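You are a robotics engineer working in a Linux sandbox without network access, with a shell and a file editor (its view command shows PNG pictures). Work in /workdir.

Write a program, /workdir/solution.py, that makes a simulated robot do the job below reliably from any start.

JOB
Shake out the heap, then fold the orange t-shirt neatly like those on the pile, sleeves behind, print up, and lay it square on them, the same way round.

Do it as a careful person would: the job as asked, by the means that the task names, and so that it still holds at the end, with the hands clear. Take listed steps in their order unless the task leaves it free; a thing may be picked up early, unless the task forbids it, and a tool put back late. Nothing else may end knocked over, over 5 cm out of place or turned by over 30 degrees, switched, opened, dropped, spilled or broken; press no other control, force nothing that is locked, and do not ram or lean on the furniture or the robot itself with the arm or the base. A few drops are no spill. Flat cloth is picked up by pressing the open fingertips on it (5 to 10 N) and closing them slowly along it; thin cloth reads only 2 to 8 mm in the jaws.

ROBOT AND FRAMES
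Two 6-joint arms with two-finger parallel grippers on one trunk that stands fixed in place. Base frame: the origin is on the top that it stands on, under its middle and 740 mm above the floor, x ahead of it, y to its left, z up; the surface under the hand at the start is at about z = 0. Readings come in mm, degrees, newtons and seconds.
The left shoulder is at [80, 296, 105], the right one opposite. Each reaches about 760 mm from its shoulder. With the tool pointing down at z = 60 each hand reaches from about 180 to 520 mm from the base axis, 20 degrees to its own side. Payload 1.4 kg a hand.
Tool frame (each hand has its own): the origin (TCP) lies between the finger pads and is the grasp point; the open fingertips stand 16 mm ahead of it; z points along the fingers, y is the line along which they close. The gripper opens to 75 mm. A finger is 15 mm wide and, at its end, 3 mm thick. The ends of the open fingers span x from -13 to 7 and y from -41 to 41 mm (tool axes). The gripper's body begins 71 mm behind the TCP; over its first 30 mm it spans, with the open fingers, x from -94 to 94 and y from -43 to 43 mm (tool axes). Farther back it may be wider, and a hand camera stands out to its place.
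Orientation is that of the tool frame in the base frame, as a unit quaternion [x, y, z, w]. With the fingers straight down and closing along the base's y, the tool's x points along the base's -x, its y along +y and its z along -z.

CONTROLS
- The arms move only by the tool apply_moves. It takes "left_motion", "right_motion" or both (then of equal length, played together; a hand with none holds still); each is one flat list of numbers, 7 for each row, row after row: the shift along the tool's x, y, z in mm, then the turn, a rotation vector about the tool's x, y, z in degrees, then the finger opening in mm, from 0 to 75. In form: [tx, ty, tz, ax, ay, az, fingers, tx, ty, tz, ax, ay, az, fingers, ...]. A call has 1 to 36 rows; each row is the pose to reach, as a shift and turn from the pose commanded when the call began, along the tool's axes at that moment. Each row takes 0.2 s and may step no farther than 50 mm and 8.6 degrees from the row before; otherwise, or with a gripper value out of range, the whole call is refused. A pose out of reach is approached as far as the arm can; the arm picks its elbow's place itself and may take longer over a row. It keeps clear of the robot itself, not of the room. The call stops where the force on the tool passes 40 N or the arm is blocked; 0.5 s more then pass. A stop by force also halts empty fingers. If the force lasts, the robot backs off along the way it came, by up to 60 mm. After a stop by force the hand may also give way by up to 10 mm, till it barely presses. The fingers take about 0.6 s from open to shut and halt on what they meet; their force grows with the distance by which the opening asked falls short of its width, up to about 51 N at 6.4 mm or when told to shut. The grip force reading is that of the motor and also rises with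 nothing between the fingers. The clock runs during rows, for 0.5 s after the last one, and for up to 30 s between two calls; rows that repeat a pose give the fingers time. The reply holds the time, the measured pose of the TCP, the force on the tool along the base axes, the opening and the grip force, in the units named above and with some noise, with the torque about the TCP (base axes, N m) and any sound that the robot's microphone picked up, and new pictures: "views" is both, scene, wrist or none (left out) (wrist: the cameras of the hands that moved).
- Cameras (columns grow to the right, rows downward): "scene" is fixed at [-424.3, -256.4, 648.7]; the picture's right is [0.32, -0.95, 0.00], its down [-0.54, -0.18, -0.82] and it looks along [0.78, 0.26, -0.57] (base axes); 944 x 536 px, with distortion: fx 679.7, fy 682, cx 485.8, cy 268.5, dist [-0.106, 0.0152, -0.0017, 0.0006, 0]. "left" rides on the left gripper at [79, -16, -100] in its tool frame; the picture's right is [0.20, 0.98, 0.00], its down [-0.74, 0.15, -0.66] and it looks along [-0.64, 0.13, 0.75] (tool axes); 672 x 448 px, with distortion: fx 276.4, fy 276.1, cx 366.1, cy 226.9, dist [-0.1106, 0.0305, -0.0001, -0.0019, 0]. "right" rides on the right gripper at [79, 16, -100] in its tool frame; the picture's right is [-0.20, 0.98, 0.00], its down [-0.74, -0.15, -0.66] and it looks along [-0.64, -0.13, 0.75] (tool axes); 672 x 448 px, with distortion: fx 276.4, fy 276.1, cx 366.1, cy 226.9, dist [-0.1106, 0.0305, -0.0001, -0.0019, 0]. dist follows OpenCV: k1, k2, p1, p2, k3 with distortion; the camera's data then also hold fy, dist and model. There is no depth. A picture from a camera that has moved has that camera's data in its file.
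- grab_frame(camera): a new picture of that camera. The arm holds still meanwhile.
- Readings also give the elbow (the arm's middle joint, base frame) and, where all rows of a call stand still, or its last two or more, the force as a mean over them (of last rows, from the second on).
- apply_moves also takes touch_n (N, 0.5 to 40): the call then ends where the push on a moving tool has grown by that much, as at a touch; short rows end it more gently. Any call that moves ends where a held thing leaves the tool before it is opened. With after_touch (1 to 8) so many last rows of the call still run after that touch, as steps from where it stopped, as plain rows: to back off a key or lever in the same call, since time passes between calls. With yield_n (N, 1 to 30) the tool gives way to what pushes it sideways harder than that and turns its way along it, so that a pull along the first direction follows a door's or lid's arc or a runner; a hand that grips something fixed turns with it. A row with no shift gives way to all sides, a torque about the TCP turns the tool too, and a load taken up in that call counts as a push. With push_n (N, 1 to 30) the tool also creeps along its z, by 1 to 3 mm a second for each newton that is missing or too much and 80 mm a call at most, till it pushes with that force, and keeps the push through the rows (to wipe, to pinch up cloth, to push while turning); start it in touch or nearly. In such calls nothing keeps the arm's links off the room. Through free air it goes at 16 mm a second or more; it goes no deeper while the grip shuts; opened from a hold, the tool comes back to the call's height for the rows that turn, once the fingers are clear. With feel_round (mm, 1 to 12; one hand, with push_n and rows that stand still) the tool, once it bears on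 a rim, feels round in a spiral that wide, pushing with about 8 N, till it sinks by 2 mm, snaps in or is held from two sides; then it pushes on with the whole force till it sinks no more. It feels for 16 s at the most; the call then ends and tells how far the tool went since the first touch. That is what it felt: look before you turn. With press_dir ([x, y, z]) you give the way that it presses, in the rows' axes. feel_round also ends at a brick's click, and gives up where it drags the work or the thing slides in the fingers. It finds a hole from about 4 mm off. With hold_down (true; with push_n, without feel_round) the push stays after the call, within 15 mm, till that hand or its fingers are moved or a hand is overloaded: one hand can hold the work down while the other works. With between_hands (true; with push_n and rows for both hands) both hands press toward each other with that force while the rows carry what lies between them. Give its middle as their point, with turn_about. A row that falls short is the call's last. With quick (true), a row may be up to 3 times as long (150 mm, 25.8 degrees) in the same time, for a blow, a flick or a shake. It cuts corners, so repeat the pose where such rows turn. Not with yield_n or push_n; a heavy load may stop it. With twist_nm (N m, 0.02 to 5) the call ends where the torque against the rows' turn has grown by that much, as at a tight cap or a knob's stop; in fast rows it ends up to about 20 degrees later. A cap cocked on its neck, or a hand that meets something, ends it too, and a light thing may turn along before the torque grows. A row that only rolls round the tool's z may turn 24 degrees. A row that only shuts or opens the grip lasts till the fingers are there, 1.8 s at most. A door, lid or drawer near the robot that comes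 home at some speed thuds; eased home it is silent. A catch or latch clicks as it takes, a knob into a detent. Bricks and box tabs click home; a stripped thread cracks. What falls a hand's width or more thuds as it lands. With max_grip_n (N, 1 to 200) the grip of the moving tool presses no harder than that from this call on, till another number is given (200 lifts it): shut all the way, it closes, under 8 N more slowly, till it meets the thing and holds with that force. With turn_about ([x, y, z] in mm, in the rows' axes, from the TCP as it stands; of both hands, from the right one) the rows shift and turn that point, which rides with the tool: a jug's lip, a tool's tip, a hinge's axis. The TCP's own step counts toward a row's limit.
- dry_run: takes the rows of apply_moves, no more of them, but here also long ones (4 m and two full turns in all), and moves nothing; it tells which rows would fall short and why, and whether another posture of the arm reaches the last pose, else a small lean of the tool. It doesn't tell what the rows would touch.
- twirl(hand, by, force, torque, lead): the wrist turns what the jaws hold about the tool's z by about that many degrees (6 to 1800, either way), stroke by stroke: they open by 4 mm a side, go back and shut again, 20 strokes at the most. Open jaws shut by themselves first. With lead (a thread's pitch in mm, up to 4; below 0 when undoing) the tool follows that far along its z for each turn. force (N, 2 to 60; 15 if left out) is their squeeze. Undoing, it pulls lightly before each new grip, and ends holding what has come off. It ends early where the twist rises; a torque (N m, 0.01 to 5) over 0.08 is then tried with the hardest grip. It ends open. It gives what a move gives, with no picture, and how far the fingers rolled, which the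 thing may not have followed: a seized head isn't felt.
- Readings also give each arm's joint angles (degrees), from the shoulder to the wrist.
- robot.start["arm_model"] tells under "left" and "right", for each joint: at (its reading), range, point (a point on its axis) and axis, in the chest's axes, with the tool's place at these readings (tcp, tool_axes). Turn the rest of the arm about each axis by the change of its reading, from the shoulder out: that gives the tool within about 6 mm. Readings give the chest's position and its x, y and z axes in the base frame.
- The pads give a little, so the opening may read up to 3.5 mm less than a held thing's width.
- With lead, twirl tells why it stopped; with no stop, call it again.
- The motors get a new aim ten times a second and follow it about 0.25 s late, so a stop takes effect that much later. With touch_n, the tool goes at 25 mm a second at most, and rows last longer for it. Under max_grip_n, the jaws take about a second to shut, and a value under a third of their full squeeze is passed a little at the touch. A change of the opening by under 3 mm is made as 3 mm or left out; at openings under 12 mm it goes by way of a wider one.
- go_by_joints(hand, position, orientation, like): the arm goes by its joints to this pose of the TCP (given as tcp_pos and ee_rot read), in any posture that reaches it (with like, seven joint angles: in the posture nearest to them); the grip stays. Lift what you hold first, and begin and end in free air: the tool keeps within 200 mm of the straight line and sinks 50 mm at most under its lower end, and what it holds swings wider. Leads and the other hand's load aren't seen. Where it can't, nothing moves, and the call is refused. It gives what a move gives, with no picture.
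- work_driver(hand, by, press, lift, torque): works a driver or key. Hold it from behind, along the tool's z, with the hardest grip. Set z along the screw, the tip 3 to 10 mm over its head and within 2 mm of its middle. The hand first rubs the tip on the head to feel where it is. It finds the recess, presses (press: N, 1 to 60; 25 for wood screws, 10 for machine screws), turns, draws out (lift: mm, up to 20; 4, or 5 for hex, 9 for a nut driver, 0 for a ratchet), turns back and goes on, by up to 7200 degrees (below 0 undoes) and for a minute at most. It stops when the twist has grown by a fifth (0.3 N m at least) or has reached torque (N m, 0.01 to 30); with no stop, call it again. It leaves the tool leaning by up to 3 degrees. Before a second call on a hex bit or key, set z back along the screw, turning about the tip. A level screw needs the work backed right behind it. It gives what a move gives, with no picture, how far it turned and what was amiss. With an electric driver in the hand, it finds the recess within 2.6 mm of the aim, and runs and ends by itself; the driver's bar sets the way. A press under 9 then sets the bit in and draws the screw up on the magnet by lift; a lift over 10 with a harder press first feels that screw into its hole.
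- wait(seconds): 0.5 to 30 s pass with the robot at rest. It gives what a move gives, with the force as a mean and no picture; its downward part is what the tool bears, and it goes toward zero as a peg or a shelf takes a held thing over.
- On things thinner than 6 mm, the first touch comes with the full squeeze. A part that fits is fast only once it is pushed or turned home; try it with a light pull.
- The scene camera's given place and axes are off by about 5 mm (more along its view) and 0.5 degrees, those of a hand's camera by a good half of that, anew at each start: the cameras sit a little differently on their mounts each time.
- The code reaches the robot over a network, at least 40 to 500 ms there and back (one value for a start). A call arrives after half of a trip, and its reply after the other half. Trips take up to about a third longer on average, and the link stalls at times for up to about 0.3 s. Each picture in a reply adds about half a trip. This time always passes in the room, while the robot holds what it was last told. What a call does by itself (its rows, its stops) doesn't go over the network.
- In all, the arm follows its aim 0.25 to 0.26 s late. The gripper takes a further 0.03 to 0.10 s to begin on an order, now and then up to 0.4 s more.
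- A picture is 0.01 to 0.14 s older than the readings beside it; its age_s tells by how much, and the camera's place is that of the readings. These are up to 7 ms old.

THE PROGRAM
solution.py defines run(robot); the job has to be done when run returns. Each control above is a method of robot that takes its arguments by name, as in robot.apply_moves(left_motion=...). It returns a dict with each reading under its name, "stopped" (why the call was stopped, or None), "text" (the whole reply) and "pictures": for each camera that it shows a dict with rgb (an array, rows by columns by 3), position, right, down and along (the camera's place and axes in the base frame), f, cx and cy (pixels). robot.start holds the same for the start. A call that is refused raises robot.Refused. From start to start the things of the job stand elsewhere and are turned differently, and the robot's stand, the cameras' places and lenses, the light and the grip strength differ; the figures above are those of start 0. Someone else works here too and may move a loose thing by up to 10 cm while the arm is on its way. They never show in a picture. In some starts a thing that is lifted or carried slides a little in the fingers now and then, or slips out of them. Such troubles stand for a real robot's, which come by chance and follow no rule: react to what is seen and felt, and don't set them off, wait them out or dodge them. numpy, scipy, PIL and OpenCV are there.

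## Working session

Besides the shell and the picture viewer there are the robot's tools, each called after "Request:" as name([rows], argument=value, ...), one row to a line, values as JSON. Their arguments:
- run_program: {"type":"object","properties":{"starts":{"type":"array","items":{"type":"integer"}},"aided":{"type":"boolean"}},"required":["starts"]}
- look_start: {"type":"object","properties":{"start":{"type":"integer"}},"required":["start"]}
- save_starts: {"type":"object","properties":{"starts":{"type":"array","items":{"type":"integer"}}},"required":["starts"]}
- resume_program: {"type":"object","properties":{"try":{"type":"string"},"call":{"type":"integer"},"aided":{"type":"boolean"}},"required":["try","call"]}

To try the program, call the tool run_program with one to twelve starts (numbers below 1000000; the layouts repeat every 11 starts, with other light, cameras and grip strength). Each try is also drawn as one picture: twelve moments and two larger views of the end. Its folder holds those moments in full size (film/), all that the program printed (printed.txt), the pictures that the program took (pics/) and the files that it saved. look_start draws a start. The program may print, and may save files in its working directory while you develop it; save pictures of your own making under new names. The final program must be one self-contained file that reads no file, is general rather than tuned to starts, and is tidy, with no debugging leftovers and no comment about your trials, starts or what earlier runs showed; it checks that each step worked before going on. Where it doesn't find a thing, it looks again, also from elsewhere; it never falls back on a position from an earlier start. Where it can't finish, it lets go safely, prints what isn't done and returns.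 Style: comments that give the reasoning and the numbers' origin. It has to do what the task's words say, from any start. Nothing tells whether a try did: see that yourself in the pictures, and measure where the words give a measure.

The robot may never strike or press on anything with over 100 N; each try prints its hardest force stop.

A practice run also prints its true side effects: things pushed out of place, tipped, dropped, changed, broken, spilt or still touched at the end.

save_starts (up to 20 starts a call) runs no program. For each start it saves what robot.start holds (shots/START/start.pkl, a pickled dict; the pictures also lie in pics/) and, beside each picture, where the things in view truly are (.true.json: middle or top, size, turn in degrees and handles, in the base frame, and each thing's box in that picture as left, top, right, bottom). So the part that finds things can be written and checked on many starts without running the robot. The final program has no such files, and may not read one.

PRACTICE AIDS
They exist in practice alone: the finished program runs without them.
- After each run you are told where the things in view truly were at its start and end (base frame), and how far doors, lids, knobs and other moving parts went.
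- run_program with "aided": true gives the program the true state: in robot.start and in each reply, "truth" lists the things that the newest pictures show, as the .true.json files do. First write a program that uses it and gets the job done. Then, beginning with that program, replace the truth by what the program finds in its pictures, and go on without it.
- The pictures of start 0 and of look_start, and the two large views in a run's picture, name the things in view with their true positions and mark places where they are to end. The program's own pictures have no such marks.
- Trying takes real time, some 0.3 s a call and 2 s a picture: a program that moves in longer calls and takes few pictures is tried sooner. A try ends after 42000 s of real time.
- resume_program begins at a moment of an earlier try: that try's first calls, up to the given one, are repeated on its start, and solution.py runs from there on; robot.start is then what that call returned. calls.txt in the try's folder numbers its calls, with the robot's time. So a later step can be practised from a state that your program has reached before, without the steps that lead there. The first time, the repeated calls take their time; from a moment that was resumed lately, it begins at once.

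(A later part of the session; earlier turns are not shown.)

```bash
cd /workdir; cat src/a_motion.py
```

```text
import itertools

import cv2
import numpy as np
from scipy import ndimage
from scipy.spatial.transform import Rotation

HANDS = ("left", "right")
OTHER = {"left": "right", "right": "left"}
SIDE = {"left": 1.0, "right": -1.0}          # sign of the arm's y
JOINTS = [0, 1, 3, 4, 5, 6]                  # the third of the seven readings is a dummy
TIP = np.array([-3.0, 0.0, 16.0])            # middle of the fingertips' ends, tool frame
OPEN = 75.0
ROW_MM, ROW_DEG = 48.0, 8.3                  # just inside a row's limits of 50 mm and 8.6 degrees


class Trouble(Exception):
    """A step did not work; the message says what was seen or felt."""


# ---------------------------------------------------------------- geometry

def unit(v):
    v = np.asarray(v, float)
    return v / (np.linalg.norm(v, axis=-1, keepdims=True) + 1e-12)


def heading(v):
    return float(np.degrees(np.arctan2(v[1], v[0])))


def direction(degrees):
    return np.array([np.cos(np.radians(degrees)), np.sin(np.radians(degrees))])


def wrap(degrees):
    return (degrees + 180.0) % 360.0 - 180.0


def turn(rotvec_degrees):
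    return Rotation.from_rotvec(np.radians(rotvec_degrees)).as_matrix()


def turn_between(a, b):
    """Rotation vector (degrees, in a's axes) that takes orientation a to b."""
    return np.degrees(Rotation.from_matrix(a.T @ b).as_rotvec())


def tool(yaw, lean=0.0):
    """Fingers down, closing square to the heading `yaw` and leaning to point that way."""
    return turn([0, 0, yaw]) @ turn([0, 180.0 - lean, 0])


def xyz(xy, z):
    return np.array([xy[0], xy[1], z], float)


# ---------------------------------------------------------------- one arm

class Room:
    """The bounds of the free space over the table, and the robot's fixed parts as balls."""

    def __init__(self):
        self.far, self.left, self.right = 435.0, 440.0, -420.0      # cautious, until measured
        mast = [[0, 0, 30, 55], [0, 0, 90, 40], [-25, 0, 170, 30], [-50, 0, 250, 30]]
        # Shoulders and foot plates, with the 30 mm that the robot itself keeps from them.
        bases = [[60, side * y, z, r] for side in (1, -1) for y, z, r in ((300, 97, 78), (228, 0, 72), (372, 0, 72))]
        self.fixed = np.array(mast + bases, float)


class Arm:
    """Kinematics of one arm, both as the motors read it and as it truly stands."""

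    # Balls that cover the hand, tool frame: x, y, z, radius (from the gripper's stated spans).
    HAND = np.array([[-45, 0, -160, 38], [-45, 0, -115, 40], [-70, 32, -72, 24], [-70, -32, -72, 24],
                     [-15, 25, -62, 26], [-15, -25, -62, 26], [30, 0, -110, 16], [85, 0, -105, 16],
                     [-3, 22, -14, 20], [-3, -22, -14, 20]], float)

    def __init__(self, name, start, room):
        model, chest = start["arm_model"][name], np.array(start["chest position"])
        self.name, self.room = name, room
        self.zero = np.array(model["at"])[JOINTS]
        self.limits = np.array(model["range"])[JOINTS] + [2.0, -2.0]
        axes = unit(np.array(model["axis"])[JOINTS])
        self.cross = np.cross(np.eye(3), axes[:, None])
        self.axes, self.points = axes, np.array(model["point"])[JOINTS] + chest
        self.base = self.points[0, :2]
        self.tcp = np.array(model["tcp"]) + chest
        self.axes0 = Rotation.from_matrix(np.array(model["tool_axes"]).T).as_matrix()
        _, shoulder, elbow, wrist, motor, _ = self.points
        ahead = axes[4] * np.sign((motor - wrist) @ axes[4])
        hump = 55 * unit(np.cross(wrist - elbow, axes[2]))     # the forearm starts off the elbow's axis
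        balls = [(1, shoulder + f * (elbow - shoulder), 40) for f in (0.25, 0.5, 0.75, 1.0)]
        balls += [(2, elbow + f * (wrist - elbow) + (1 - f) * hump, 40) for f in (0, 0.25, 0.5, 0.75, 1)]
        balls += [(3, motor + 25 * ahead, 42)]
        balls += [(5, self.tcp + self.axes0 @ b[:3], b[3]) for b in self.HAND]
        self.link, self.centres, self.radii = (np.array(v) for v in zip(*balls))
        # What the calibration finds: joint offsets, a shift, and how the camera sits on its mount.
        self.offset, self.shift = np.zeros(6), np.zeros(3)
        self.mount_turn, self.mount_shift = np.zeros(3), np.zeros(3)
        lens = start["pictures"][name]
        place, axes_now = np.array(start[name + "_tcp_pos"]), Rotation.from_quat(start[name + "_ee_rot"]).as_matrix()
        self.lens_at = axes_now.T @ (lens["position"] - place)
        self.lens_axes = axes_now.T @ np.stack([lens["right"], lens["down"], lens["along"]], 1)
        self.q, self.grip = self.zero.copy(), OPEN         # as commanded
        self.commanded = (place, axes_now)

    def links(self, q):
        """Each link's turn and shift away from the start posture, for rows of joint readings."""
        angle = np.radians(np.atleast_2d(q) - self.zero)[..., None, None]
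        own = np.eye(3) + np.sin(angle) * self.cross + (1 - np.cos(angle)) * (self.cross @ self.cross)
        slip = self.points - (own @ self.points[..., None])[..., 0]
        turns, shifts = [own[:, 0]], [slip[:, 0]]
        for i in range(1, 6):
            shifts.append(shifts[-1] + (turns[-1] @ slip[:, i, :, None])[..., 0])
            turns.append(turns[-1] @ own[:, i])
        return np.stack(turns, 1), np.stack(shifts, 1)

    def read_pose(self, q):
        turns, shifts = self.links(q)
        return turns[:, 5] @ self.tcp + shifts[:, 5], turns[:, 5] @ self.axes0

    def true_pose(self, q):
        """TCP, tool axes and the balls' centres, with the calibration applied."""
        turns, shifts = self.links(q + self.offset)
        shifts = shifts + self.shift
        balls = (turns[:, self.link] @ self.centres[..., None])[..., 0] + shifts[:, self.link]
        return turns[:, 5] @ self.tcp + shifts[:, 5], turns[:, 5] @ self.axes0, balls

    def tip(self, q=None):
        tcp, axes, _ = self.true_pose(self.q if q is None else q)
        return tcp[0] + axes[0] @ TIP

    def orientation(self, q=None):
        return self.true_pose(self.q if q is None else q)[1][0]

    def lens(self, tcp, axes):
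        return tcp + axes @ (self.lens_at + self.mount_shift), axes @ turn(self.mount_turn) @ self.lens_axes

    def balls(self, q=None):
        return np.c_[self.true_pose(self.q if q is None else q)[2][0], self.radii]

    def crowding(self, q, balls, others):
        """By how many mm (or degrees) each clearance is missed, with the other arm's balls at `others`."""
        room, r = self.room, self.radii
        hand, n = balls[:, -len(self.HAND):], len(balls)
        # The elbow swings out behind the table, where a wall may have ledges: it gets 45 mm to the sides.
        gaps = [room.far - 12 - r - balls[..., 0], room.left - 45 - r - balls[..., 1],
                balls[..., 1] - r - 45 - room.right, (balls[..., 2] - r - 4)[:, :-2],
                2 * (q - self.limits[:, 0]), 2 * (self.limits[:, 1] - q)]
        # The robot blocks its arms some 35 mm from each other, and nearer than that to itself.
        for mine, mine_r, theirs, their_r, margin in (
                (balls[:, 4:], r[4:], others, r, 38),
                (hand, self.HAND[:, 3], room.fixed[None, :, :3], room.fixed[:, 3], 9),
                (hand, self.HAND[:, 3], balls[:, :4], r[:4], 18)):
            apart = np.linalg.norm(mine[:, :, None] - theirs[:, None], axis=-1)
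            gaps.append((apart - mine_r[:, None] - their_r - margin).min(2).reshape(n, -1))
        return np.maximum(-np.hstack(gaps), 0)


def reach(tip, axes, firm=(0.6, 0.2, 0.4), exact=3.0):
    """Task: the fingertips at `tip`. The orientation gives way, most easily about the closing line."""
    def task(tcp, now):
        return np.hstack([exact * (tcp + now @ TIP - tip), turn_between(axes, now) * firm])
    return task


# ---------------------------------------------------------------- both arms

class Mover:
    """Plans paths in joint space and plays them as rows."""

    def __init__(self, robot):
        self.robot, self.reply, self.room = robot, robot.start, Room()
        self.arms = {h: Arm(h, robot.start, self.room) for h in HANDS}
        for h in HANDS:
            self.anchor(h)

    def joints(self, h):
        return np.array(self.reply[h + "_joint angles"])[JOINTS]

    def anchor(self, h):
        """Rows count from the commanded pose, which can't be read: command the present one."""
        arm, place, quaternion = self.arms[h], self.reply[h + "_tcp_pos"], self.reply[h + "_ee_rot"]
        arm.q, arm.commanded = self.joints(h), (np.array(place), Rotation.from_quat(quaternion).as_matrix())
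        try:
            self.reply = self.robot.go_by_joints(hand=h, position=list(place), orientation=list(quaternion),
                                                 like=list(self.reply[h + "_joint angles"]))
        except self.robot.Refused:
            pass            # the measured pose is then the best guess, good to some millimetres

    def solve(self, tasks, near, steps=40):
        """Postures near `near` that best meet each hand's task(tcp, axes) = 0 and keep their clearances.

        A hand without a task stays as it is. Returns the postures and the cost that remains."""
        hands, n = list(tasks), 6 * len(tasks)
        probe = np.vstack([np.zeros(n), 0.02 * np.eye(n)])
        still = {h: self.arms[h].true_pose(near[h]) for h in HANDS if h not in tasks}
        q, best, damping = np.concatenate([near[h] for h in hands]), None, 0.02
        for _ in range(steps):
            tried = dict(zip(hands, np.split(q + probe, len(hands), 1)))
            poses = {**still, **{h: self.arms[h].true_pose(tried[h]) for h in hands}}
            miss = np.hstack([tasks[h](*poses[h][:2]) for h in hands]
                             + [2 * self.arms[h].crowding(tried[h], poses[h][2], poses[OTHER[h]][2]) for h in hands])
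            cost = miss[0] @ miss[0]
            if best is None or cost < best[1]:
                settled = best is not None and best[1] - cost < 1e-3 * cost + 0.01
                best, damping = (q, cost, miss), damping / 3
                if settled:
                    break
            else:
                damping = 6 * damping + 0.05
            slope = (best[2][1:] - best[2][0]) / 0.02
            step = np.linalg.solve(slope @ slope.T + damping * np.eye(n), -slope @ best[2][0])
            q = best[0] + step * min(1.0, 25.0 / (np.abs(step).max() + 1e-9))
        return {**near, **dict(zip(hands, np.split(best[0], len(hands))))}, best[1]

    def postures(self, aims, near):
        """Postures for {hand: (tip, axes)}."""
        return self.solve({h: reach(*aim) for h, aim in aims.items()}, near)[0]

    def stretch_of(self, h, a, b):
        """The share of one row's limit that the step between two postures takes."""
        tcp, axes = self.arms[h].read_pose(np.array([a, b]))
        return max(np.linalg.norm(tcp[1] - tcp[0]) / ROW_MM, np.linalg.norm(turn_between(*axes)) / ROW_DEG)

    def leg(self, a, b, hands, straight, pace, rows):
        """Postures, one a row, from a to b; the fingertips go straight, or as the joints take them."""
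        def blend(f):
            return {h: a[h] + f * (b[h] - a[h]) for h in HANDS}

        quarters = [blend(f) for f in np.linspace(0, 1, 5)]
        length = max(sum(self.stretch_of(h, u[h], v[h]) for u, v in zip(quarters, quarters[1:])) for h in hands)
        n = max(rows, int(np.ceil(1.05 * length / pace)))
        path = [a]
        for k in range(1, n):
            f, guide, tasks = k / n, blend(k / n), {}
            for h in hands:
                arm = self.arms[h]
                tip = (1 - f) * arm.tip(a[h]) + f * arm.tip(b[h]) if straight else arm.tip(guide[h])
                tasks[h] = reach(tip, arm.orientation(guide[h]), (0.5, 0.5, 0.5), 3.0 if straight else 0.3)
            path.append(self.solve(tasks, {h: path[-1][h] + (b[h] - a[h]) / n for h in HANDS}, 8)[0])
        return path[1:] + [b]

    def move(self, *steps, pace=1.0, **options):
        """Plays steps in one go. A step holds for each moving hand (tip, axes) or a joint posture.

        It may also hold "grip" (one opening, or one a hand), "rows" (at least so many) and "pace"
        (share of the greatest speed). Returns None, or why the robot stopped short."""
        hands = [h for h in HANDS if any(h in s or h in np.atleast_1d(s.get("hold", ())) for s in steps)]
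        q = {h: self.arms[h].q for h in HANDS}
        grip = {h: self.arms[h].grip for h in HANDS}
        limit = 3.0 if options.get("quick") else 1.0
        rows = []
        for step in steps:
            aims = {h: step[h] for h in hands if isinstance(step.get(h), tuple)}
            given = {h: np.asarray(step[h], float) for h in hands if h in step and h not in aims}
            goal = self.postures(aims, {**q, **given}) if aims else {**q, **given}
            path = self.leg(q, goal, hands, step.get("straight", not given), limit * step.get("pace", pace),
                            step.get("rows", 1))
            want = step.get("grip", {})
            want = {**grip, **(want if isinstance(want, dict) else dict.fromkeys(hands, want))}
            for k, there in enumerate(path, 1):
                parts = int(max(self.stretch_of(h, q[h], there[h]) for h in hands) / limit) + 1
                for part in range(1, parts + 1):
                    f = (k - 1 + part / parts) / len(path)
                    rows.append({h: (q[h] + part / parts * (there[h] - q[h]), grip[h] + f * (want[h] - grip[h]))
                                 for h in hands})
                q = there
            grip = want
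        for first in range(0, len(rows), 36):
            why = self.play(rows[first:first + 36], options)
            if why:
                return why
        return None

    def play(self, rows, options):
        motions, poses = {}, {}
        for h in rows[0]:
            place, axes = self.arms[h].commanded
            poses[h] = self.arms[h].read_pose(np.array([row[h][0] for row in rows]))
            table = np.c_[(poses[h][0] - place) @ axes, turn_between(axes, poses[h][1]), [row[h][1] for row in rows]]
            motions[h + "_motion"] = table.ravel().tolist()
        self.reply = self.robot.apply_moves(**motions, **options)
        why = self.reply["stopped"]
        for h in rows[0]:
            arm = self.arms[h]
            arm.q, arm.grip = rows[-1][h]
            arm.commanded = (poses[h][0][-1], poses[h][1][-1])
            # Pressing and sagging leave the hand up to 25 mm from its command; more is a cut-off call.
            if not why and np.linalg.norm(self.reply[h + "_tcp_pos"] - arm.commanded[0]) > 35:
                why = "the %s hand fell short of its path" % h
        if why:
            for h in rows[0]:
                arm = self.arms[h]
                arm.q = self.joints(h)
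                arm.commanded = (np.array(self.reply[h + "_tcp_pos"]),
                                 Rotation.from_quat(self.reply[h + "_ee_rot"]).as_matrix())
                if arm.grip > 0 or self.reply[h + "_opening"] > 15:
                    arm.grip = float(np.clip(self.reply[h + "_opening"], 0, OPEN))
        return why
```

```bash
cd /workdir; cat src/b_vision.py src/c_look.py
```

```text
# ---------------------------------------------------------------- pictures

class Picture:
    """A picture with its lens and the camera's best known place."""

    def __init__(self, data, hand=None, q=None):
        self.rgb, self.hand, self.q = data["rgb"], hand, q
        self.matrix = np.array([[data["f"], 0, data["cx"]], [0, data.get("fy", data["f"]), data["cy"]], [0, 0, 1.0]])
        self.dist = np.array(data.get("dist", np.zeros(5)), float)
        self.place = np.array(data["position"], float)
        self.axes = np.stack([data["right"], data["down"], data["along"]], 1).astype(float)
        self.free, self.wood = None, None

    def project(self, points):
        d = (np.asarray(points, float) - self.place) @ self.axes
        x, y = (d[..., i] / np.maximum(d[..., 2], 1.0) for i in (0, 1))
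        k1, k2, p1, p2, k3 = self.dist
        r2 = x * x + y * y
        k = 1 + r2 * (k1 + r2 * (k2 + r2 * k3))
        uv = np.stack([x * k + 2 * p1 * x * y + p2 * (r2 + 2 * x * x), y * k + p1 * (r2 + 2 * y * y) + 2 * p2 * x * y], -1)
        uv = uv * self.matrix.diagonal()[:2] + self.matrix[:2, 2]
        return np.where(((d[..., 2] > 1) & (r2 < 3.5))[..., None], uv, -1000.0).astype(np.float32)

    def sample(self, image, points, outside=0):
        uv = self.project(points)
        return cv2.remap(image, uv[..., 0], uv[..., 1], cv2.INTER_LINEAR, borderValue=(outside,) * 4)

    def logs(self):
        return np.log(cv2.GaussianBlur(self.rgb.astype(np.float32), (0, 0), 0.7) + 4)


class Grid:
    """A map of part of the table: rows run against x and columns against y."""

    def __init__(self, x, y, cell):
        self.cell, self.corner = cell, np.array([x[1], y[1]], float)
        self.xy = np.stack(np.meshgrid(np.arange(x[1], x[0], -cell), np.arange(y[1], y[0], -cell), indexing="ij"), -1)

    def at(self, z):
        return np.dstack([self.xy, np.full(self.xy.shape[:2], float(z))])

    def to_xy(self, row_col):
        return self.corner - self.cell * np.asarray(row_col, float)

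    def to_cell(self, xy):
        return (self.corner - np.asarray(xy, float)) / self.cell

    def read(self, image, xy):
        cells = self.to_cell(xy)
        return ndimage.map_coordinates(np.asarray(image, np.float32), [cells[..., 0], cells[..., 1]], order=1, mode="nearest")


def blur(image, sigma, weight=None):
    if weight is None:
        return cv2.GaussianBlur(np.asarray(image, np.float32), (0, 0), sigma)
    return blur(image * weight, sigma) / (blur(weight, sigma) + 1e-4)


def disc(radius):
    return cv2.getStructuringElement(cv2.MORPH_ELLIPSE, (2 * int(radius) + 1,) * 2)


def morph(mask, operation, radius):
    return cv2.morphologyEx(mask.astype(np.uint8), operation, disc(radius)) > 0


def chroma(logs):
    """log(R/G) and log(G/B): shade drops out, and a colour cast only shifts them."""
    return logs[..., :2] - logs[..., 1:]


# The open gripper as the left hand's camera sees it, in focal lengths from the picture's centre.
# The right camera sees its mirror image.
OWN_GRIPPER = np.array([[-0.28, -0.21], [-0.88, 0.27], [-0.70, 0.58], [-0.52, 0.85], [0.52, 0.85], [0.77, 0.54],
                        [0.50, 0.11], [0.28, -0.11], [0.22, 0.41], [0.05, 0.41], [0.0, 0.48], [-0.42, 0.47]])


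def unhidden(picture, balls):
    """Which pixels are not covered by the camera's own gripper or by the given balls."""
    free = np.ones(picture.rgb.shape[:2], np.uint8)
    if picture.hand:
        outline = OWN_GRIPPER * [SIDE[picture.hand], 1] * picture.matrix[0, 0] + picture.matrix[:2, 2]
        cv2.fillPoly(free, [outline.astype(np.int32)], 0)
        free = cv2.erode(free, disc(8))
    for ball in balls:
        sight = unit(ball[:3] - picture.place)
        across = unit(np.cross(sight, [0.3, 0.2, 1.0]))
        ring = np.array([direction(a) for a in range(0, 360, 30)]) @ [across, np.cross(sight, across)]
        uv = picture.project(ball[:3] + 1.1 * ball[3] * ring)
        if (uv[:, 0] > -999).sum() > 2:
            cv2.fillConvexPoly(free, cv2.convexHull(uv[uv[:, 0] > -999].astype(np.int32)), 0)
    free[:2], free[-2:], free[:, :2], free[:, -2:] = 0, 0, 0, 0
    return cv2.erode(free, disc(4))


def wood_colour(picture):
    """The chroma of the bare table in this picture: the commonest one where the table should be."""
    if picture.wood is None:
        points = Grid((100, 420), (-420, 420), 5.0).at(0)
        seen = picture.sample(picture.free, points) > 0
        colours = picture.sample(chroma(picture.logs()), points)[seen]
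        counts, a, b = np.histogram2d(*colours.T, bins=75, range=[[-0.4, 1.1]] * 2)
        i, j = np.unravel_index(blur(counts, 1.2).argmax(), counts.shape)
        picture.wood = np.array([a[i], b[j]], np.float32) + 0.01
    return picture.wood


def bare_wood(picture, grid):
    """Log brightness of the table from above, and where bare wood is seen."""
    points = grid.at(0)
    logs = picture.sample(picture.logs(), points)
    off = np.abs(blur(chroma(logs), 1.5) - wood_colour(picture))
    bare = (picture.sample(picture.free, points) > 0) & (off[..., 0] < 0.08) & (off[..., 1] < 0.11)
    return logs.mean(-1), bare & (logs[..., 0] < np.log(252))


# ---------------------------------------------------------------- calibration

def grain(picture, grid):
    """The wood's grain and marks from above, evened out in contrast so that shadows drop out."""
    shade, bare = bare_wood(picture, grid)
    steep = picture.place[2] / np.linalg.norm(grid.at(0) - picture.place, axis=-1) > 0.42
    bare = morph(morph(bare & steep, cv2.MORPH_CLOSE, 1), cv2.MORPH_ERODE, 2).astype(np.float32)
    detail = blur(shade, 1.0, bare) - blur(shade, 3.5, bare)
    return bare * detail / np.sqrt(blur(detail ** 2, 8, bare) + 1e-5), cv2.blur(bare, (49, 49))


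def match_grain(first, second, grid, search, tolerance):
    """Pairs of table points that show the same patch of grain in two pictures."""
    (a, a_share), (b, b_share), half = first, second, 24
    b = cv2.copyMakeBorder(b, *[search] * 4, cv2.BORDER_CONSTANT)
    pairs = []
    for i in range(half, a.shape[0] - half, half):
        for j in range(half, a.shape[1] - half, half):
            if a_share[i, j] < 0.7 or b_share[i, j] < 0.6:
                continue
            fit = cv2.matchTemplate(b[i - half:i + half + 1 + 2 * search, j - half:j + half + 1 + 2 * search],
                                    a[i - half:i + half + 1, j - half:j + half + 1], cv2.TM_CCORR_NORMED)
            _, top, _, (x, y) = cv2.minMaxLoc(fit)
            if top > 0.4 and 0 < x < 2 * search and 0 < y < 2 * search:
                dy, dx = ((q - p) / (2 * (2 * top - p - q) + 1e-9)
                          for p, q in ((fit[y - 1, x], fit[y + 1, x]), (fit[y, x - 1], fit[y, x + 1])))
                pairs.append(grid.to_xy([[i, j], [i + y + dy - search, j + x + dx - search]]))
    if len(pairs) < 6:
        return np.zeros((0, 2, 2))
    pairs = np.array(pairs)
    _, agree = cv2.estimateAffine2D(pairs[:, 0].copy(), pairs[:, 1].copy(), ransacReprojThreshold=tolerance)
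    return pairs[agree.ravel() > 0] if agree is not None and agree.sum() >= 6 else pairs[:0]


def camera_slopes(arm, q):
    """How a hand camera's turn (degrees) and place (mm) follow the arm's 15 unknown errors."""
    turns, shifts = arm.links(np.array([q, arm.zero]))
    axes = (turns @ arm.axes[..., None])[..., 0]
    points = (turns @ arm.points[..., None])[..., 0] + shifts
    tcp, tool_axes = arm.read_pose(np.array([q, arm.zero]))
    # The errors are taken about the start posture, where the TCP is right to a few millimetres.
    home = np.radians(np.cross(axes[1], tcp[1] - points[1])).T
    swing = np.radians(np.cross(axes[0], arm.lens(tcp[0], tool_axes[0])[0] - points[0])).T
    none = np.zeros((3, 3))
    return np.block([[axes[0].T, none, tool_axes[0], none], [swing - home, np.eye(3), none, tool_axes[0]]]), home


def calibrate(pictures, arms):
    """Finds the arms' and cameras' errors that make all pictures agree about the table's grain.

    The hands stand 2 to 6 degrees from their readings, which is centimetres on the table. Nearly
    all of it acts as fixed offsets of the wrist's joints. Returns the number of matched patches."""
    n, grid = len(pictures), Grid((-50, 450), (-640, 640), 1.5)
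    spread = np.r_[0.4, 0.4, 0.5, 2.0, 2.0, 2.5, [2.5] * 3, [0.3] * 3, [2.2] * 3]
    slopes, own = np.zeros((n, 6, 2, 15)), np.tile([0.5] * 3 + [6.0] * 3, (n, 1))      # scene camera, as stated
    for i, p in enumerate(pictures):
        if p.hand:
            slopes[i, :, HANDS.index(p.hand)] = camera_slopes(arms[p.hand], p.q)[0]
            own[i] = [0.25] * 3 + [1.0] * 3            # play in the joints, different in each picture
    slopes, prior = slopes.reshape(6 * n, 30), np.tile(spread, 2) ** 2
    stiffness = np.linalg.inv(slopes * prior @ slopes.T + np.diag(own.ravel() ** 2))
    places, axes = np.array([p.place for p in pictures]), np.array([p.axes for p in pictures])
    errors, count = np.zeros((n, 6)), 0

    def on_table(errors, which, rays):
        origin, ray = (places + errors[:, 3:])[which], ((turn(errors[:, :3]) @ axes)[which] @ rays[..., None])[..., 0]
        return origin[:, :2] - ray[:, :2] * (origin[:, 2] / ray[:, 2])[:, None]

    for search, scale in ((30, 6.0), (8, 1.5)):          # coarse, then fine: cells to search, mm to tolerate
        grains = [grain(p, grid) for p in pictures]
        found = [(i, j, match_grain(grains[i], grains[j], grid, search, 2 * scale)) for i in range(n) for j in range(i)]
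        which = np.concatenate([np.tile([i, j], (len(m), 1)) for i, j, m in found])
        spots, count = np.concatenate([m for _, _, m in found]), len(which)
        if count == 0:
            break
        sight = np.dstack([spots, np.zeros((count, 2))]) - np.array([p.place for p in pictures])[which]
        rays = (sight[:, :, None] @ np.array([p.axes for p in pictures])[which])[:, :, 0]
        for _ in range(8):
            hits = [on_table(errors, which[:, s], rays[:, s]) for s in (0, 1)]
            miss, slope = hits[0] - hits[1], np.zeros((count, 2, n, 6))
            for k, nudge in enumerate(0.01 * np.eye(6)):
                for s, sign in ((0, 100), (1, -100)):
                    slope[np.arange(count), :, which[:, s], k] = sign * (on_table(errors + nudge, which[:, s], rays[:, s]) - hits[s])
            # Neighbouring patches overlap and err together, so each counts as if good to 3 mm only.
            weight = np.repeat(1 / (1 + (miss ** 2).sum(1) / scale ** 2) / 9, 2)
            slope = slope.reshape(2 * count, 6 * n)
            errors -= np.linalg.solve(slope.T * weight @ slope + stiffness,
                                      slope.T @ (weight * miss.ravel()) + stiffness @ errors.ravel()).reshape(n, 6)
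        for p, place, frame, error in zip(pictures, places, axes, errors):
            p.place, p.axes = place + error[3:], turn(error[:3]) @ frame
    for h, found in zip(HANDS, (prior * (slopes.T @ stiffness @ errors.ravel())).reshape(2, 15)):
        arm = arms[h]
        arm.shift = found[6:9] - camera_slopes(arm, arm.zero)[1] @ found[:6]
        arm.offset, arm.mount_turn, arm.mount_shift = found[:6], found[9:12], found[12:]
    return count


# ---------------------------------------------------------------- the shirt from above

TABLE = Grid((-40, 470), (-480, 480), 2.0)


def biggest(mask):
    labels, count = ndimage.label(mask)
    return labels == 1 + np.bincount(labels.ravel())[1:].argmax() if count else mask


class Sight:
    """The shirt's outline on the table, put together from several pictures."""

    def __init__(self, pictures, room, z=3.0, grid=TABLE):
        self.grid, self.pictures, points = grid, pictures, grid.at(z)
        x, y = grid.xy[..., 0], grid.xy[..., 1]
        orange, weights = [], []
        for p in pictures:
            logs = p.sample(p.logs(), points)
            tint = blur(chroma(logs), 0.7) - wood_colour(p)
            # The cloth is redder than the wood by 0.35 in log(R/G); the robot is greyer than the wood.
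            grey = morph(tint.sum(-1) < -0.22, cv2.MORPH_OPEN, 2)
            known = (p.sample(p.free, points) > 0) & ~morph(grey, cv2.MORPH_DILATE, 1)
            orange.append(np.where(known, tint[..., 0] / 0.35, np.nan))
            weights.append(known * (p.place[2] / np.linalg.norm(points - p.place, axis=-1)) ** 4)
        self.known = np.sum(weights, 0) > 0
        # Raised cloth hides table behind it, so a spot is cloth only if no camera sees wood there.
        score = np.fmin.reduce(orange)
        nearest = ndimage.distance_transform_edt(~self.known, return_distances=False, return_indices=True)
        on_table = (x < room.far + 5) & (y < room.left + 15) & (y > room.right - 15)
        cloth = morph((score[tuple(nearest)] > 0.5) & on_table, cv2.MORPH_OPEN, 1)
        self.mask = ndimage.binary_fill_holes(biggest(morph(cloth, cv2.MORPH_CLOSE, 2)))
        self.pale = self.mask & self.known & ~cloth
        self.area = self.mask.sum() * grid.cell ** 2
        if self.area < 4000:
            raise Trouble("the orange shirt is not to be seen on the table")
        self.centre = grid.xy[self.mask].mean(0)
        contour = max(cv2.findContours(self.mask.astype(np.uint8), cv2.RETR_EXTERNAL, cv2.CHAIN_APPROX_NONE)[0], key=len)
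        self.outline = grid.to_xy(contour[:, 0, ::-1])
        self.unseen = 1 - self.known[contour[:, 0, 1], contour[:, 0, 0]].mean()
        self.depth = grid.cell * (ndimage.distance_transform_edt(self.mask) - ndimage.distance_transform_edt(~self.mask))

    def inward(self, point, radius=35.0):
        """The way into the cloth from a point on its outline."""
        near = self.mask & (np.linalg.norm(self.grid.xy - point, axis=-1) < radius)
        return unit(self.grid.xy[near].mean(0) - point) if near.any() else unit(self.centre - point)

    def ends(self):
        """The two points of the outline that lie farthest apart, the one to the left first."""
        some = self.outline[::2]
        i, j = np.unravel_index(np.linalg.norm(some[:, None] - some, axis=-1).argmax(), (len(some),) * 2)
        return (some[i], some[j]) if some[i][1] > some[j][1] else (some[j], some[i])


def measure_room(pictures, room):
    """Sets the room's bounds where the bare wood ends."""
    grid = Grid((100, 560), (-820, 820), 4.0)
    wood = np.any([morph(bare_wood(p, grid)[1], cv2.MORPH_OPEN, 2) for p in pictures], 0)
    wood = biggest(morph(wood, cv2.MORPH_CLOSE, 2))
    x, y = (np.where(wood, grid.xy[..., i], np.nan) for i in (0, 1))
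    columns, rows = wood.sum(0) > 20, wood.sum(1) > 60
    room.far = float(np.percentile(np.nanmax(x[:, columns], 0), 60))
    room.left = float(np.percentile(np.nanmax(y[rows], 1), 70))
    room.right = float(np.percentile(np.nanmin(y[rows], 1), 30))
```

```bash
cd /workdir; cat src/d_hands.py; cat dev/harness.py dev/common.py dev/mk.sh
```

```text
# ---------------------------------------------------------------- handling cloth

# Joint postures; the arms mirror each other, so one list does for both.
SURVEY = np.array([7.0, -20, 97, 85, 46, 102])      # camera 440 mm over the table's middle, looking down
PARKED = np.array([-2.0, -30, 100, 84, 90, 0])      # out of the other arm's way


class Hands(Mover):
    """Looks at cloth, pinches it, and carries it."""

    def picture(self, camera, data=None):
        data = data or self.grab(camera)
        hand = camera if camera in HANDS else None
        p = Picture(data, hand, self.joints(hand) if hand else None)
        if hand:
            tcp, axes, _ = self.arms[hand].true_pose(p.q)
            p.place, p.axes = self.arms[hand].lens(tcp[0], axes[0])
        balls = [self.arms[h].balls(self.joints(h))[:9 if h == hand else None] for h in HANDS]
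        p.free = unhidden(p, np.vstack(balls + [self.room.fixed[:4]]))
        return p

    def grab(self, camera):
        reply = self.robot.grab_frame(camera=camera)
        self.reply = {**self.reply, **reply}
        return reply["pictures"][camera]

    def go(self, *steps, **options):
        """A move that is to run to its end."""
        why = self.move(*steps, **options)
        if why:
            raise Trouble("a move was cut short: " + why)

    def settle(self, **step):
        """A last step that stands still, so that the pictures are of a camera at rest."""
        return {**step, "rows": 2}

    def natural(self, h, xy, z, roll=0.0):
        """An easy pose at this place: facing away from the arm's base, and leaning more the higher it is."""
        yaw = heading(np.asarray(xy) - self.arms[h].base)
        return xyz(xy, z), tool(yaw, np.interp(z, [80, 380, 540], [0, 55, 85])) @ turn([0, 0, roll])

    def survey(self, z=3.0):
        self.go({h: SURVEY for h in HANDS} | {"grip": OPEN}, {"hold": HANDS, "rows": 2})
        return Sight([self.picture(h) for h in HANDS], self.room, z)

    def pinch_postures(self, grasps):
        """The best postures for {hand: (spot, heading along which it closes)}, and their cost."""
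        choices = []
        for h, (spot, closing) in grasps.items():
            yaw = heading(spot - self.arms[h].base)
            rolls = [roll for roll in wrap(closing + np.array([90, 270]) - yaw) if abs(roll) < 130]
            choices.append([(h, reach(xyz(spot, 0), tool(yaw + roll), (1.5, 0.2, 0.4)),
                             np.array([-SIDE[h] * yaw, 5, 115, 50, 90, np.clip(SIDE[h] * roll, -110, 110)])) for roll in rolls])
        found = [self.solve({h: task for h, task, _ in choice}, {**dict.fromkeys(HANDS, PARKED), **{h: q for h, _, q in choice}})
                 for choice in itertools.product(*choices)]
        return min(found, key=lambda f: f[1] + sum(0.002 * f[0][h][5] ** 2 for h in grasps))

    def raised(self, h, z, q=None):
        """The hand's pose with its fingertips at another height."""
        arm = self.arms[h]
        return xyz(arm.tip(q), z), arm.orientation(q)

    def pinch(self, grasps, opening=40.0, hover=60.0, press=8.0, slide=None):
        """Presses the open fingertips on the cloth and closes them. The arm gives about 1 mm a newton.

        With `slide` (a shift for each hand) the hand moves while it closes, so that one finger can stay put."""
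        q, _ = self.pinch_postures(grasps)
        above = self.postures({h: self.raised(h, hover, q[h]) for h in grasps}, q)
        self.go({**above, "grip": {h: opening for h in grasps}},
                {**{h: self.raised(h, 14, q[h]) for h in grasps}, "pace": 0.6},
                {**{h: self.raised(h, -4, q[h]) for h in grasps}, "rows": 2})
        level = {h: self.arms[h].tip(self.joints(h))[2] for h in grasps}

        def pressed(depth, done):
            poses = {h: self.raised(h, level[h] - depth, q[h]) for h in grasps}
            return {h: (tip + done * xyz((slide or {}).get(h, (0, 0)), 0), axes) for h, (tip, axes) in poses.items()}

        # Cloth that slips along a closing finger is reported as lost, which ends the call: then go on closing.
        for _ in range(4):
            left = max(self.arms[h].grip for h in grasps) / opening
            if not self.move(pressed(press, 1 - left), {**pressed(press + 1, 1), "grip": 0.0, "rows": 1 + int(6 * left)},
                             {**pressed(press, 1), "rows": 2}):
                return level
        raise Trouble("the fingers could not close on the cloth")

    def holds(self, h):
        """Empty jaws read 0, and one doubled layer reads 2 mm."""
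        return self.reply[h + "_opening"] > 0.7

    def check_hold(self, hands):
        for h in hands:
            if not self.holds(h):
                raise Trouble("the %s hand holds no cloth" % h)

    def release(self, hands, opening=30.0, away=(0, 0), height=70.0):
        tips = {h: self.arms[h].tip() for h in hands}
        self.go({**{h: self.raised(h, tips[h][2] + 2) for h in hands}, "grip": opening, "rows": 3},
                {**{h: (xyz(tips[h][:2] + away, tips[h][2] + height), self.arms[h].orientation()) for h in hands}, "pace": 0.7})

    def shake(self, hands, times=2, drop=100.0):
        top = {h: self.arms[h].q for h in hands}
        low = self.postures({h: self.raised(h, self.arms[h].tip()[2] - drop) for h in hands},
                            {h: self.arms[h].q for h in HANDS})
        self.go(*[{h: low[h] for h in hands}, top] * times, {**top, "rows": 2}, quick=True)

    def trail(self, h, x=255.0):
        """Lets the shirt hang from one hand, shakes it, and trails it out along the table."""
        side, here = SIDE[h], self.arms[h].tip()[:2]
        self.go({h: self.natural(h, here, 130)}, {h: self.natural(h, (here + [x, 0]) / 2, 350)},
                {h: self.natural(h, (x, -side * 80), 520)})
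        self.check_hold([h])
        self.shake([h])
        self.check_hold([h])
        self.go({h: self.natural(h, (x, -side * 190), 430)}, {h: self.natural(h, (x, side * 30), 170)},
                {h: self.natural(h, (x, side * 215), 20)})
        self.check_hold([h])
        self.release([h])

    def abreast(self, x, half, z, middle=0.0):
        return {h: self.natural(h, (x, middle + SIDE[h] * half), z) for h in HANDS}

    def gap(self):
        """The distance between the two hands' fingertips, as measured."""
        return float(np.linalg.norm(np.subtract(*[self.arms[h].tip(self.joints(h)) for h in HANDS])))

    def spread(self, height=380.0, widest=450.0):
        """Holds the shirt up taut between both hands, shakes it, and lays it down toward the robot."""
        half = max(self.gap() / 2 - 15, 95)
        self.go({h: self.raised(h, 50) for h in HANDS}, self.abreast(290, half, height))
        self.check_hold(HANDS)
        self.move(self.abreast(290, widest / 2, height), touch_n=4.0)
        half = self.gap() / 2 - 3
        self.go(self.abreast(290, half, height))
        self.shake(HANDS)
        self.check_hold(HANDS)
        start, end = self.room.far - 30, float(np.interp(half, [130, 220], [120, 185]))
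        self.go(self.abreast(start, half, 345), {**self.abreast(start + 0.6 * (end - start), half, 120), "pace": 0.8},
                {**self.abreast(end, half, 12), "pace": 0.7})
        self.check_hold(HANDS)
        self.release(HANDS)
        return 2 * half


# ================================================================ development harness
import os, pickle, time, traceback, re
START = int(re.search(r'start(\d+)', os.getcwd()).group(1)) if re.search(r'start(\d+)', os.getcwd()) else -1
T0 = time.time()
np.set_printoptions(suppress=True, linewidth=170, precision=1)
def log(*a):
    with open('log.txt', 'a') as f: print(*a, file=f)
class Spy:
    def __init__(s, robot): s.r, s.start, s.Refused, s.n, s.truth = robot, robot.start, robot.Refused, 0, None
    def __getattr__(s, name):
        def call(**kw):
            r = getattr(s.r, name)(**kw); s.n += 1
            if name != 'grab_frame':
                rows = max([len(kw.get(h + '_motion', ())) // 7 for h in HANDS])
                log('#%d %s %d rows t=%.1f wall=%.0f %s' % (s.n, name[:5], rows, r.get('time', -1), time.time() - T0, r.get('stopped') or ''),
                    *['| %s %s F%s o%.1f g%.0f' % (h[0], np.round(r[h + '_tcp_pos']), np.round(r[h + '_ft_force']), r[h + '_opening'], r[h + '_grip_force']) for h in HANDS if h + '_motion' in kw],
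                    *[k for k in r if ' hand ' in k or 'sound' in k or 'heard' in k])
            for t in (r.get("truth") or [] if name == "grab_frame" else []):
                if 'orange' in t['name']:
                    s.truth = t
                    log('#%d   truth' % s.n, {k: t[k] for k in t if k in ('own_corners', 'neck', 'lies_open', 'top_z', 'size', 'yaw')})
            return r
        return call
def mosaic(sight):
    pts = sight.grid.at(3); acc = 0; ws = 1e-6
    for p in sight.pictures:
        w = (p.sample(p.free, pts) > 0) * (p.place[2] / np.linalg.norm(pts - p.place, axis=-1)) ** 12
        acc = acc + w[..., None] * p.sample(p.rgb, pts); ws = ws + w
    return np.ascontiguousarray((acc / ws[..., None]).astype(np.uint8)[..., ::-1])
COUNT = [0]
def show(sight, tag, marks=(), lines=(), spy=None):
    COUNT[0] += 1
    big = Sight.__new__(Sight); big.grid = Grid((0, 470), (-330, 330), 1.0); big.pictures = sight.pictures
    im = mosaic(big); px = lambda p: tuple(int(round(v)) for v in big.grid.to_cell(np.asarray(p)[:2])[::-1])
    for p in sight.outline[::4]: cv2.circle(im, px(p), 0, (0, 255, 0))
    for m in marks: cv2.circle(im, px(m), 5, (255, 0, 0), 2)
    for l in lines: cv2.polylines(im, [np.array([px(p) for p in l])], True, (255, 255, 0), 1)
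    if spy and spy.truth and 'own_corners' in spy.truth:
        for n, c in zip(('h', 'h', 's', 's', 'n'), spy.truth['own_corners'] + [spy.truth['neck']]):
            cv2.putText(im, n, np.add(px(c), (-4, 4)), 0, .5, (255, 255, 255), 1)
    cv2.imwrite('v%02d_%s.jpg' % (COUNT[0], tag), im)
    with open('v%02d.pkl' % COUNT[0], 'wb') as f:
        pickle.dump([dict(p.__dict__, rgb=cv2.imencode('.png', p.rgb)[1], free=cv2.imencode('.png', p.free)[1]) for p in sight.pictures], f)
    log('  view', COUNT[0], tag, 'call', spy.n if spy else '', 'area %.0f unseen %.2f pale %d' % (sight.area, sight.unseen, sight.pale.sum() * 4))
def save_state(w):
    with open('/workdir/dev/state/%d.pkl' % START, 'wb') as f:
        pickle.dump((w.room.__dict__, {h: {k: v for k, v in w.arms[h].__dict__.items() if k != 'room'} for h in HANDS}), f)
def resume(cls, spy):
    w = cls.__new__(cls); w.robot, w.reply, w.room = spy, spy.start, Room()
    room, arms = pickle.load(open('/workdir/dev/state/%d.pkl' % START, 'rb')); w.room.__dict__.update(room); w.arms = {}
    for h in HANDS:
        a = w.arms[h] = Arm.__new__(Arm); a.__dict__.update(arms[h]); a.room = w.room
    for h in HANDS:
        w.anchor(h); w.arms[h].grip = OPEN if w.reply[h + '_opening'] > 15 else 0.0
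    return w
def run(robot):
    try: experiment(Spy(robot))
    except Exception:
        log(traceback.format_exc()); print(traceback.format_exc()[-300:])
def corner_grasp(w, sight, p, inset=18):
    v = sight.inward(p); spot = p + inset * v; spot[0] = min(spot[0], w.room.far - 35); return spot, heading(v) + 90
def begin(spy):
    w = Hands(spy)
    pics = [w.picture(c, spy.start['pictures'][c]) for c in ('left', 'right', 'scene')]
    for q in ([22, -8, 92, 84, 90, -60], [-5, -14, 102, 64, 90, 50], SURVEY):
        w.go({h: np.array(q, float) for h in HANDS}, {'hold': HANDS, 'rows': 2})
        pics += [w.picture(h) for h in HANDS]
    pics.append(w.picture('scene'))
    n = calibrate(pics, w.arms); measure_room(pics, w.room)
    log('calib', n, w.room.far, w.room.left, w.room.right)
    save_state(w)
    return w, Sight(pics[-3:-1], w.room, 10)
def best_grasps(w, s, points):
    points = sorted(points, key=lambda p: -p[1]); opts = []
    for turns in ((0, 0), (0, 45), (0, -45), (45, 0), (-45, 0), (45, -45), (-45, 45), (45, 45), (-45, -45)):
        gs = {h: (corner_grasp(w, s, p)[0], corner_grasp(w, s, p)[1] + t) for h, p, t in zip(HANDS, points, turns)}
        c = w.pinch_postures(gs)[1] + 60 * np.count_nonzero(turns); opts.append((c, gs))
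        if c < 160: break
    c, gs = min(opts, key=lambda o: o[0]); log('  grasp cost %.0f' % c, gs); return gs
def arc(w, ends, peak, tilt=0.0, tilt_axis=None, pace=0.6, low=10.0, n=4):
    a = {h: w.arms[h].tip() for h in ends}; R = {h: w.arms[h].orientation() for h in ends}; steps = []
    for k in range(1, n + 1):
        f = k / n; u = (1 - np.cos(np.pi * f)) / 2 * 0.5 + 0.5 * f; st = {'pace': pace, 'rows': 2}
        for h in ends:
            d = xyz(ends[h], 0) - xyz(a[h], 0); ax = unit(np.cross([0, 0, 1.], d))
            st[h] = (xyz(a[h], 0) + u * d + [0, 0, low + peak[h] * np.sin(np.pi * f)], turn(ax * tilt * f) @ R[h])
        steps.append(st)
    w.go(*steps)
#!/bin/bash
# mk.sh experiment-file [extra src files]
cd /workdir
( echo 'import os; os.environ["OPENBLAS_NUM_THREADS"]="1"; os.environ["OMP_NUM_THREADS"]="1"'; cat src/[a-d]_*.py ${@:2} dev/harness.py $1 ) > solution.py; python3 -m py_compile solution.py && wc -l solution.py
```

```bash
cd /workdir; cat dev/e6.py; cat tmp/mont.py; cat tmp/fake.py; cat tmp/t4.py
```

```text
def unfold(w, s, spy):
    h = 'right' if s.centre[1] < 0 else 'left'
    far = s.outline[(np.linalg.norm(s.outline - s.centre, axis=1) - 1000 * (s.outline[:, 0] < 130)).argmax()]
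    g = corner_grasp(w, s, far); show(s, 'heap', [g[0]], spy=spy)
    w.pinch({h: g}, hover=90); w.trail(h)
    s = w.survey(); h = OTHER[h]
    g = corner_grasp(w, s, s.ends()[HANDS.index(h)]); show(s, 'trail1', [g[0]], spy=spy)
    w.pinch({h: g}); w.trail(h)
    kind = 'ends'
    for rnd in range(6):
        s = w.survey(); C = np.array(spy.truth['own_corners'])[:, :2]
        near = [s.outline[np.linalg.norm(s.outline - c, axis=1).argmin()] for c in C]
        out = [np.linalg.norm(n - c) < 14 for n, c in zip(near, C)]
        if kind == 'hem' and spy.truth['lies_open'] > 0.8: show(s, 'flat', spy=spy); return s
        a, b = s.ends(); d = lambda i, j: np.linalg.norm(C[i] - C[j])
        if out[0] and out[1] and d(0, 1) > 170: kind, pts = 'hem', near[:2]
        elif rnd == 0: kind, pts = 'ends', [a, b]
        elif out[2] and out[3] and d(2, 3) > 200 and kind != 'sleeves': kind, pts = 'sleeves', near[2:]
        else:
            n = unit([(b - a)[1], -(b - a)[0]]); c = s.outline[np.abs((s.outline - a) @ n).argmax()]
            kind, pts = 'corner', [c, a if np.linalg.norm(a - c) > np.linalg.norm(b - c) else b]
        gs = best_grasps(w, s, pts); show(s, kind, [g[0] for g in gs.values()], spy=spy)
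        try:
            log('level', w.pinch(gs)); log('span', w.spread())
        except Trouble as e:
            log('TROUBLE', e); kind = 'none'
            w.move({h: w.natural(h, (250, SIDE[h] * 140), 40) for h in HANDS}); w.release(HANDS)
    raise Trouble('not flat')
def experiment(spy):
    w, s = begin(spy); s = unfold(w, s, spy)
    C = np.array(spy.truth['own_corners'])[:, :2]; neck = np.array(spy.truth['neck'][:2]); o = C[:2].mean(0)
    u = unit(neck - o); v = np.array([-u[1], u[0]]); L = (neck - o) @ u; P = lambda a, b: o + a * u + b * v
    W = np.linalg.norm(C[0] - C[1]) / 2; F = 85.; ax = heading(u); var = START % 4; log('frame', o, u, L, W, 'variant', var)
    for sg, h in ((1, 'left'), (-1, 'right')):
        top = max(C[2:], key=lambda c: sg * (c - o) @ v)
        cuff = s.outline[np.linalg.norm(s.outline - (top - 38 * u - sg * 12 * v), axis=1).argmin()]; ca, cb = (cuff - o) @ u, sg * (cuff - o) @ v
        edge = var in (0, 1); two = var in (1, 3)
        if edge:
            g = {'s': (P(ca, sg * (cb - 12)), ax + 90), 'h': (P(25, sg * (W - 8)), ax + 90)}; sl = -sg * v * 15; held = {'s': cb - 27, 'h': W - 23}
        else:
            g = {'s': (P(ca, sg * (cb - 14)), ax), 'h': (P(25, sg * (W - 10)), ax)}; sl = 0 * v; held = {'s': cb - 14, 'h': W - 10}
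        end = {'s': P(ca, sg * (2 * F - held['s'] + 5)), 'h': P(25, sg * (2 * F - held['h']))}; peak = {k: 0.6 * (held[k] - F) + 5 for k in g}
        for job in ([{OTHER[h]: 's', h: 'h'}] if two else [{h: 's'}, {h: 'h'}]):
            try:
                log('fold', job, w.pinch({k: g[j] for k, j in job.items()}, opening=34, hover=45, slide={k: sl for k in job}))
                arc(w, {k: end[j] for k, j in job.items()}, {k: peak[j] for k, j in job.items()}, tilt=25.)
                w.grab('scene'); w.release(list(job), opening=20, away=-sg * v * 15)
            except Trouble as e:
                log('TROUBLE', e); w.release(list(job))
            show(w.survey(), 'side', [g[j][0] for j in job.values()] + [end[j] for j in job.values()], spy=spy)
    line = L - 195
    job = {'left': 62, 'right': -62} if START % 3 else {'right': 0}
    try:
        log('hem', w.pinch({h: (P(12, b), ax) for h, b in job.items()}, opening=44, hover=50, slide={h: 18 * u for h in job}))
        arc(w, {h: P(2 * line - 35, b) for h, b in job.items()}, {h: 0.75 * (line - 30) for h in job}, tilt=20., low=18.)
        w.grab('scene'); w.release(list(job), opening=24, away=15 * u)
    except Trouble as e:
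        log('TROUBLE', e); w.release(list(job))
    show(w.survey(), 'hem', spy=spy)
    log('packet', w.pinch({'right': (P(line + 15, 0), ax)}, opening=64, hover=60, slide={'right': 25 * u}))
    R = w.arms['right'].orientation()
    w.go({'right': (xyz(P(line + 90, 0), 110), R), 'pace': .6}, {'right': (xyz(P(line + 170, 0), 215), R), 'pace': .6}, {'hold': 'right', 'rows': 3})
    w.grab('scene'); w.grab('left')
    w.go({'right': (xyz(P(line + 150, 0), 170), R), 'pace': .5}, {'right': (xyz(P(line + 40, 0), 60), R), 'pace': .5}, {'right': (xyz(P(line - 20, 0), 18), R), 'pace': .5})
    w.release(['right'], away=-20 * u); show(w.survey(), 'moved', spy=spy)
import sys,glob,cv2,numpy as np,os
# mont.py out cols width files...
out=sys.argv[1]; cols=int(sys.argv[2]); W=int(sys.argv[3]); ims=[]
fs=sys.argv[4:]
H=None
for f in fs:
    im=cv2.imread(f)
    if H is None: H=int(W*im.shape[0]/im.shape[1])
    s=min(W/im.shape[1],H/im.shape[0]); im=cv2.resize(im,None,fx=s,fy=s,interpolation=cv2.INTER_AREA if s<1 else cv2.INTER_CUBIC)
    c=np.zeros((H,W,3),np.uint8); c[:min(H,im.shape[0]),:min(W,im.shape[1])]=im[:H,:W]
    parts=f.split('/'); run=[p for p in parts if '_start' in p]
    cv2.putText(c,(run[0].replace('start','') if run else '')+' '+os.path.basename(f)[:-4],(3,14),0,.5,(0,255,255),1); ims.append(c)
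while len(ims)%cols: ims.append(np.zeros_like(ims[0]))
cv2.imwrite(out,np.vstack([np.hstack(ims[i:i+cols]) for i in range(0,len(ims),cols)]))
# a kinematic stand-in for the robot, to catch programming errors and to look at planned paths
import pickle,numpy as np
from scipy.spatial.transform import Rotation as Rot
class Fake:
    class Refused(Exception): pass
    def __init__(s,ns,st=0):
        s.ns=ns; s.start=pickle.load(open(f'/workdir/shots/{st}/start.pkl','rb')); s.r=dict(s.start); s.r.pop('truth',None)
        s.arms={h:ns['Arm'](h,s.start,ns['Room']()) for h in ns['HANDS']}; s.q={h:a.zero.copy() for h,a in s.arms.items()}
        s.cmd={h:a.commanded for h,a in s.arms.items()}; s.t=0; s.worst=(1e9,)
    def ik(s,h,p,R):
        a=s.arms[h]; q=s.q[h].copy(); probe=np.vstack([np.zeros(6),.02*np.eye(6)])
        for _ in range(30):
            t,A=a.read_pose(q+probe); m=np.hstack([t-p,3*s.ns['turn_between'](R,A)])
            if np.abs(m[0]).max()<.05: break
            J=(m[1:]-m[0])/.02; d=np.linalg.solve(J@J.T+.01*np.eye(6),-J@m[0]); q=np.clip(q+d*min(1,15/np.abs(d).max()),a.limits[:,0]-2,a.limits[:,1]+2)
        if np.abs(m[0]).max()>3: print('  IK miss',h,m[0].round(1),q.round())
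        s.q[h]=q
    def reply(s):
        for h,a in s.arms.items():
            t,A=a.read_pose(s.q[h]); s.r[h+'_tcp_pos']=list(t[0]); s.r[h+'_ee_rot']=list(Rot.from_matrix(A[0]).as_quat()); s.r[h+'_joint angles']=list(np.insert(s.q[h],2,0))
        s.r['stopped']=None; s.r['time']=s.t; return dict(s.r)
    def go_by_joints(s,**k): return s.reply()
    def grab_frame(s,camera): return s.reply()
    def wait(s,seconds): return s.reply()
    def apply_moves(s,**k):
        T={h:np.reshape(k[h+'_motion'],(-1,7)) for h in s.arms if h+'_motion' in k}; n=len(next(iter(T.values()))); base=dict(s.cmd); lim=3 if k.get('quick') else 1
        for i in range(n):
            for h,t in T.items():
                p=base[h][0]+base[h][1]@t[i,:3]; R=base[h][1]@s.ns['turn'](t[i,3:6])
                if np.linalg.norm(p-s.cmd[h][0])>50*lim or np.linalg.norm(s.ns['turn_between'](s.cmd[h][1],R))>8.6*lim or not 0<=t[i,6]<=75: raise s.Refused('row %d %s'%(i,t[i]))
                s.cmd[h]=(p,R); s.ik(h,p,R); s.r[h+'_opening']=max(t[i,6],3)
            for h in T:
                a=s.arms[h]; a.room=s.room if hasattr(s,'room') else a.room; o=s.arms[s.ns['OTHER'][h]].balls(s.q[s.ns['OTHER'][h]])[None,:,:3]
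                c=a.crowding(s.q[h][None],a.true_pose(s.q[h])[2],o)[0]
                if c.max()>6: print('  crowd',h,'row',i,'of',n,round(c.max()),'idx',c.argmax(),a.tip(s.q[h]).round())
        s.t+=.2*n+.5; return s.reply()
import os,time; os.chdir('/workdir/tmp'); ns={}
exec(open('/workdir/solution.py').read(),ns); globals().update(ns); from fake import Fake
open('log.txt','w'); f=Fake(ns); spy=Spy(f); w=Hands(spy); w.room.far=445; w.room.left=460; w.room.right=-740; f.room=w.room; t=time.time()
for q in ([22, -8, 92, 84, 90, -60], [-5, -14, 102, 64, 90, 50], SURVEY):
    w.go({h: np.array(q, float) for h in HANDS}, {'hold': HANDS, 'rows': 2}); print(w.arms['left'].tip())
A=lambda *v: np.array(v,float)
def sv(): w.go({h: SURVEY for h in HANDS} | {"grip": OPEN}, {"hold": HANDS, "rows": 2})
def P(gs,**k): print('cost',w.pinch_postures(gs)[1]); w.pinch(gs,**k); print([(w.arms[h].tip(),w.arms[h].orientation()[:,2].round(2)*10) for h in gs])
P({'right':(A(185,-90),90.)},hover=90); w.trail('right'); sv(); print('a',time.time()-t)
P({'left':(A(255,60),0.)}); w.trail('left'); sv(); print('b',time.time()-t)
P({'left':(A(255,200),0.),'right':(A(255,-170),0.)}); w.spread(); sv(); print('c',time.time()-t)
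P({'left':(A(400,130),-45.),'right':(A(400,-130),45.)}); w.spread(widest=260); sv(); print('d',time.time()-t)
for cl in (0,90):
    P({'right':(A(135,130),cl),'left':(A(340,215),cl)}); arc(w,{'right':A(135,45),'left':A(340,-45)},{'right':30,'left':80},25); w.release(HANDS); sv(); print('e2')
    P({'left':(A(135,130),cl),'right':(A(340,215),cl)}); arc(w,{'left':A(135,45),'right':A(340,-45)},{'left':30,'right':80},25); w.release(HANDS); sv(); print('e')
    P({'right':(A(135,-130),cl),'left':(A(340,-215),cl)}); arc(w,{'right':A(135,-45),'left':A(340,45)},{'right':30,'left':80},25); w.release(HANDS); sv(); print('f')
P({'left':(A(122,62),0.),'right':(A(122,-62),0.)}); arc(w,{'left':A(315,62),'right':A(315,-62)},{'left':70,'right':70},20); w.release(HANDS); sv(); print('g')
#("cut -c1-130 log.txt | sed -n '24,28p;33,38p'").read())
```

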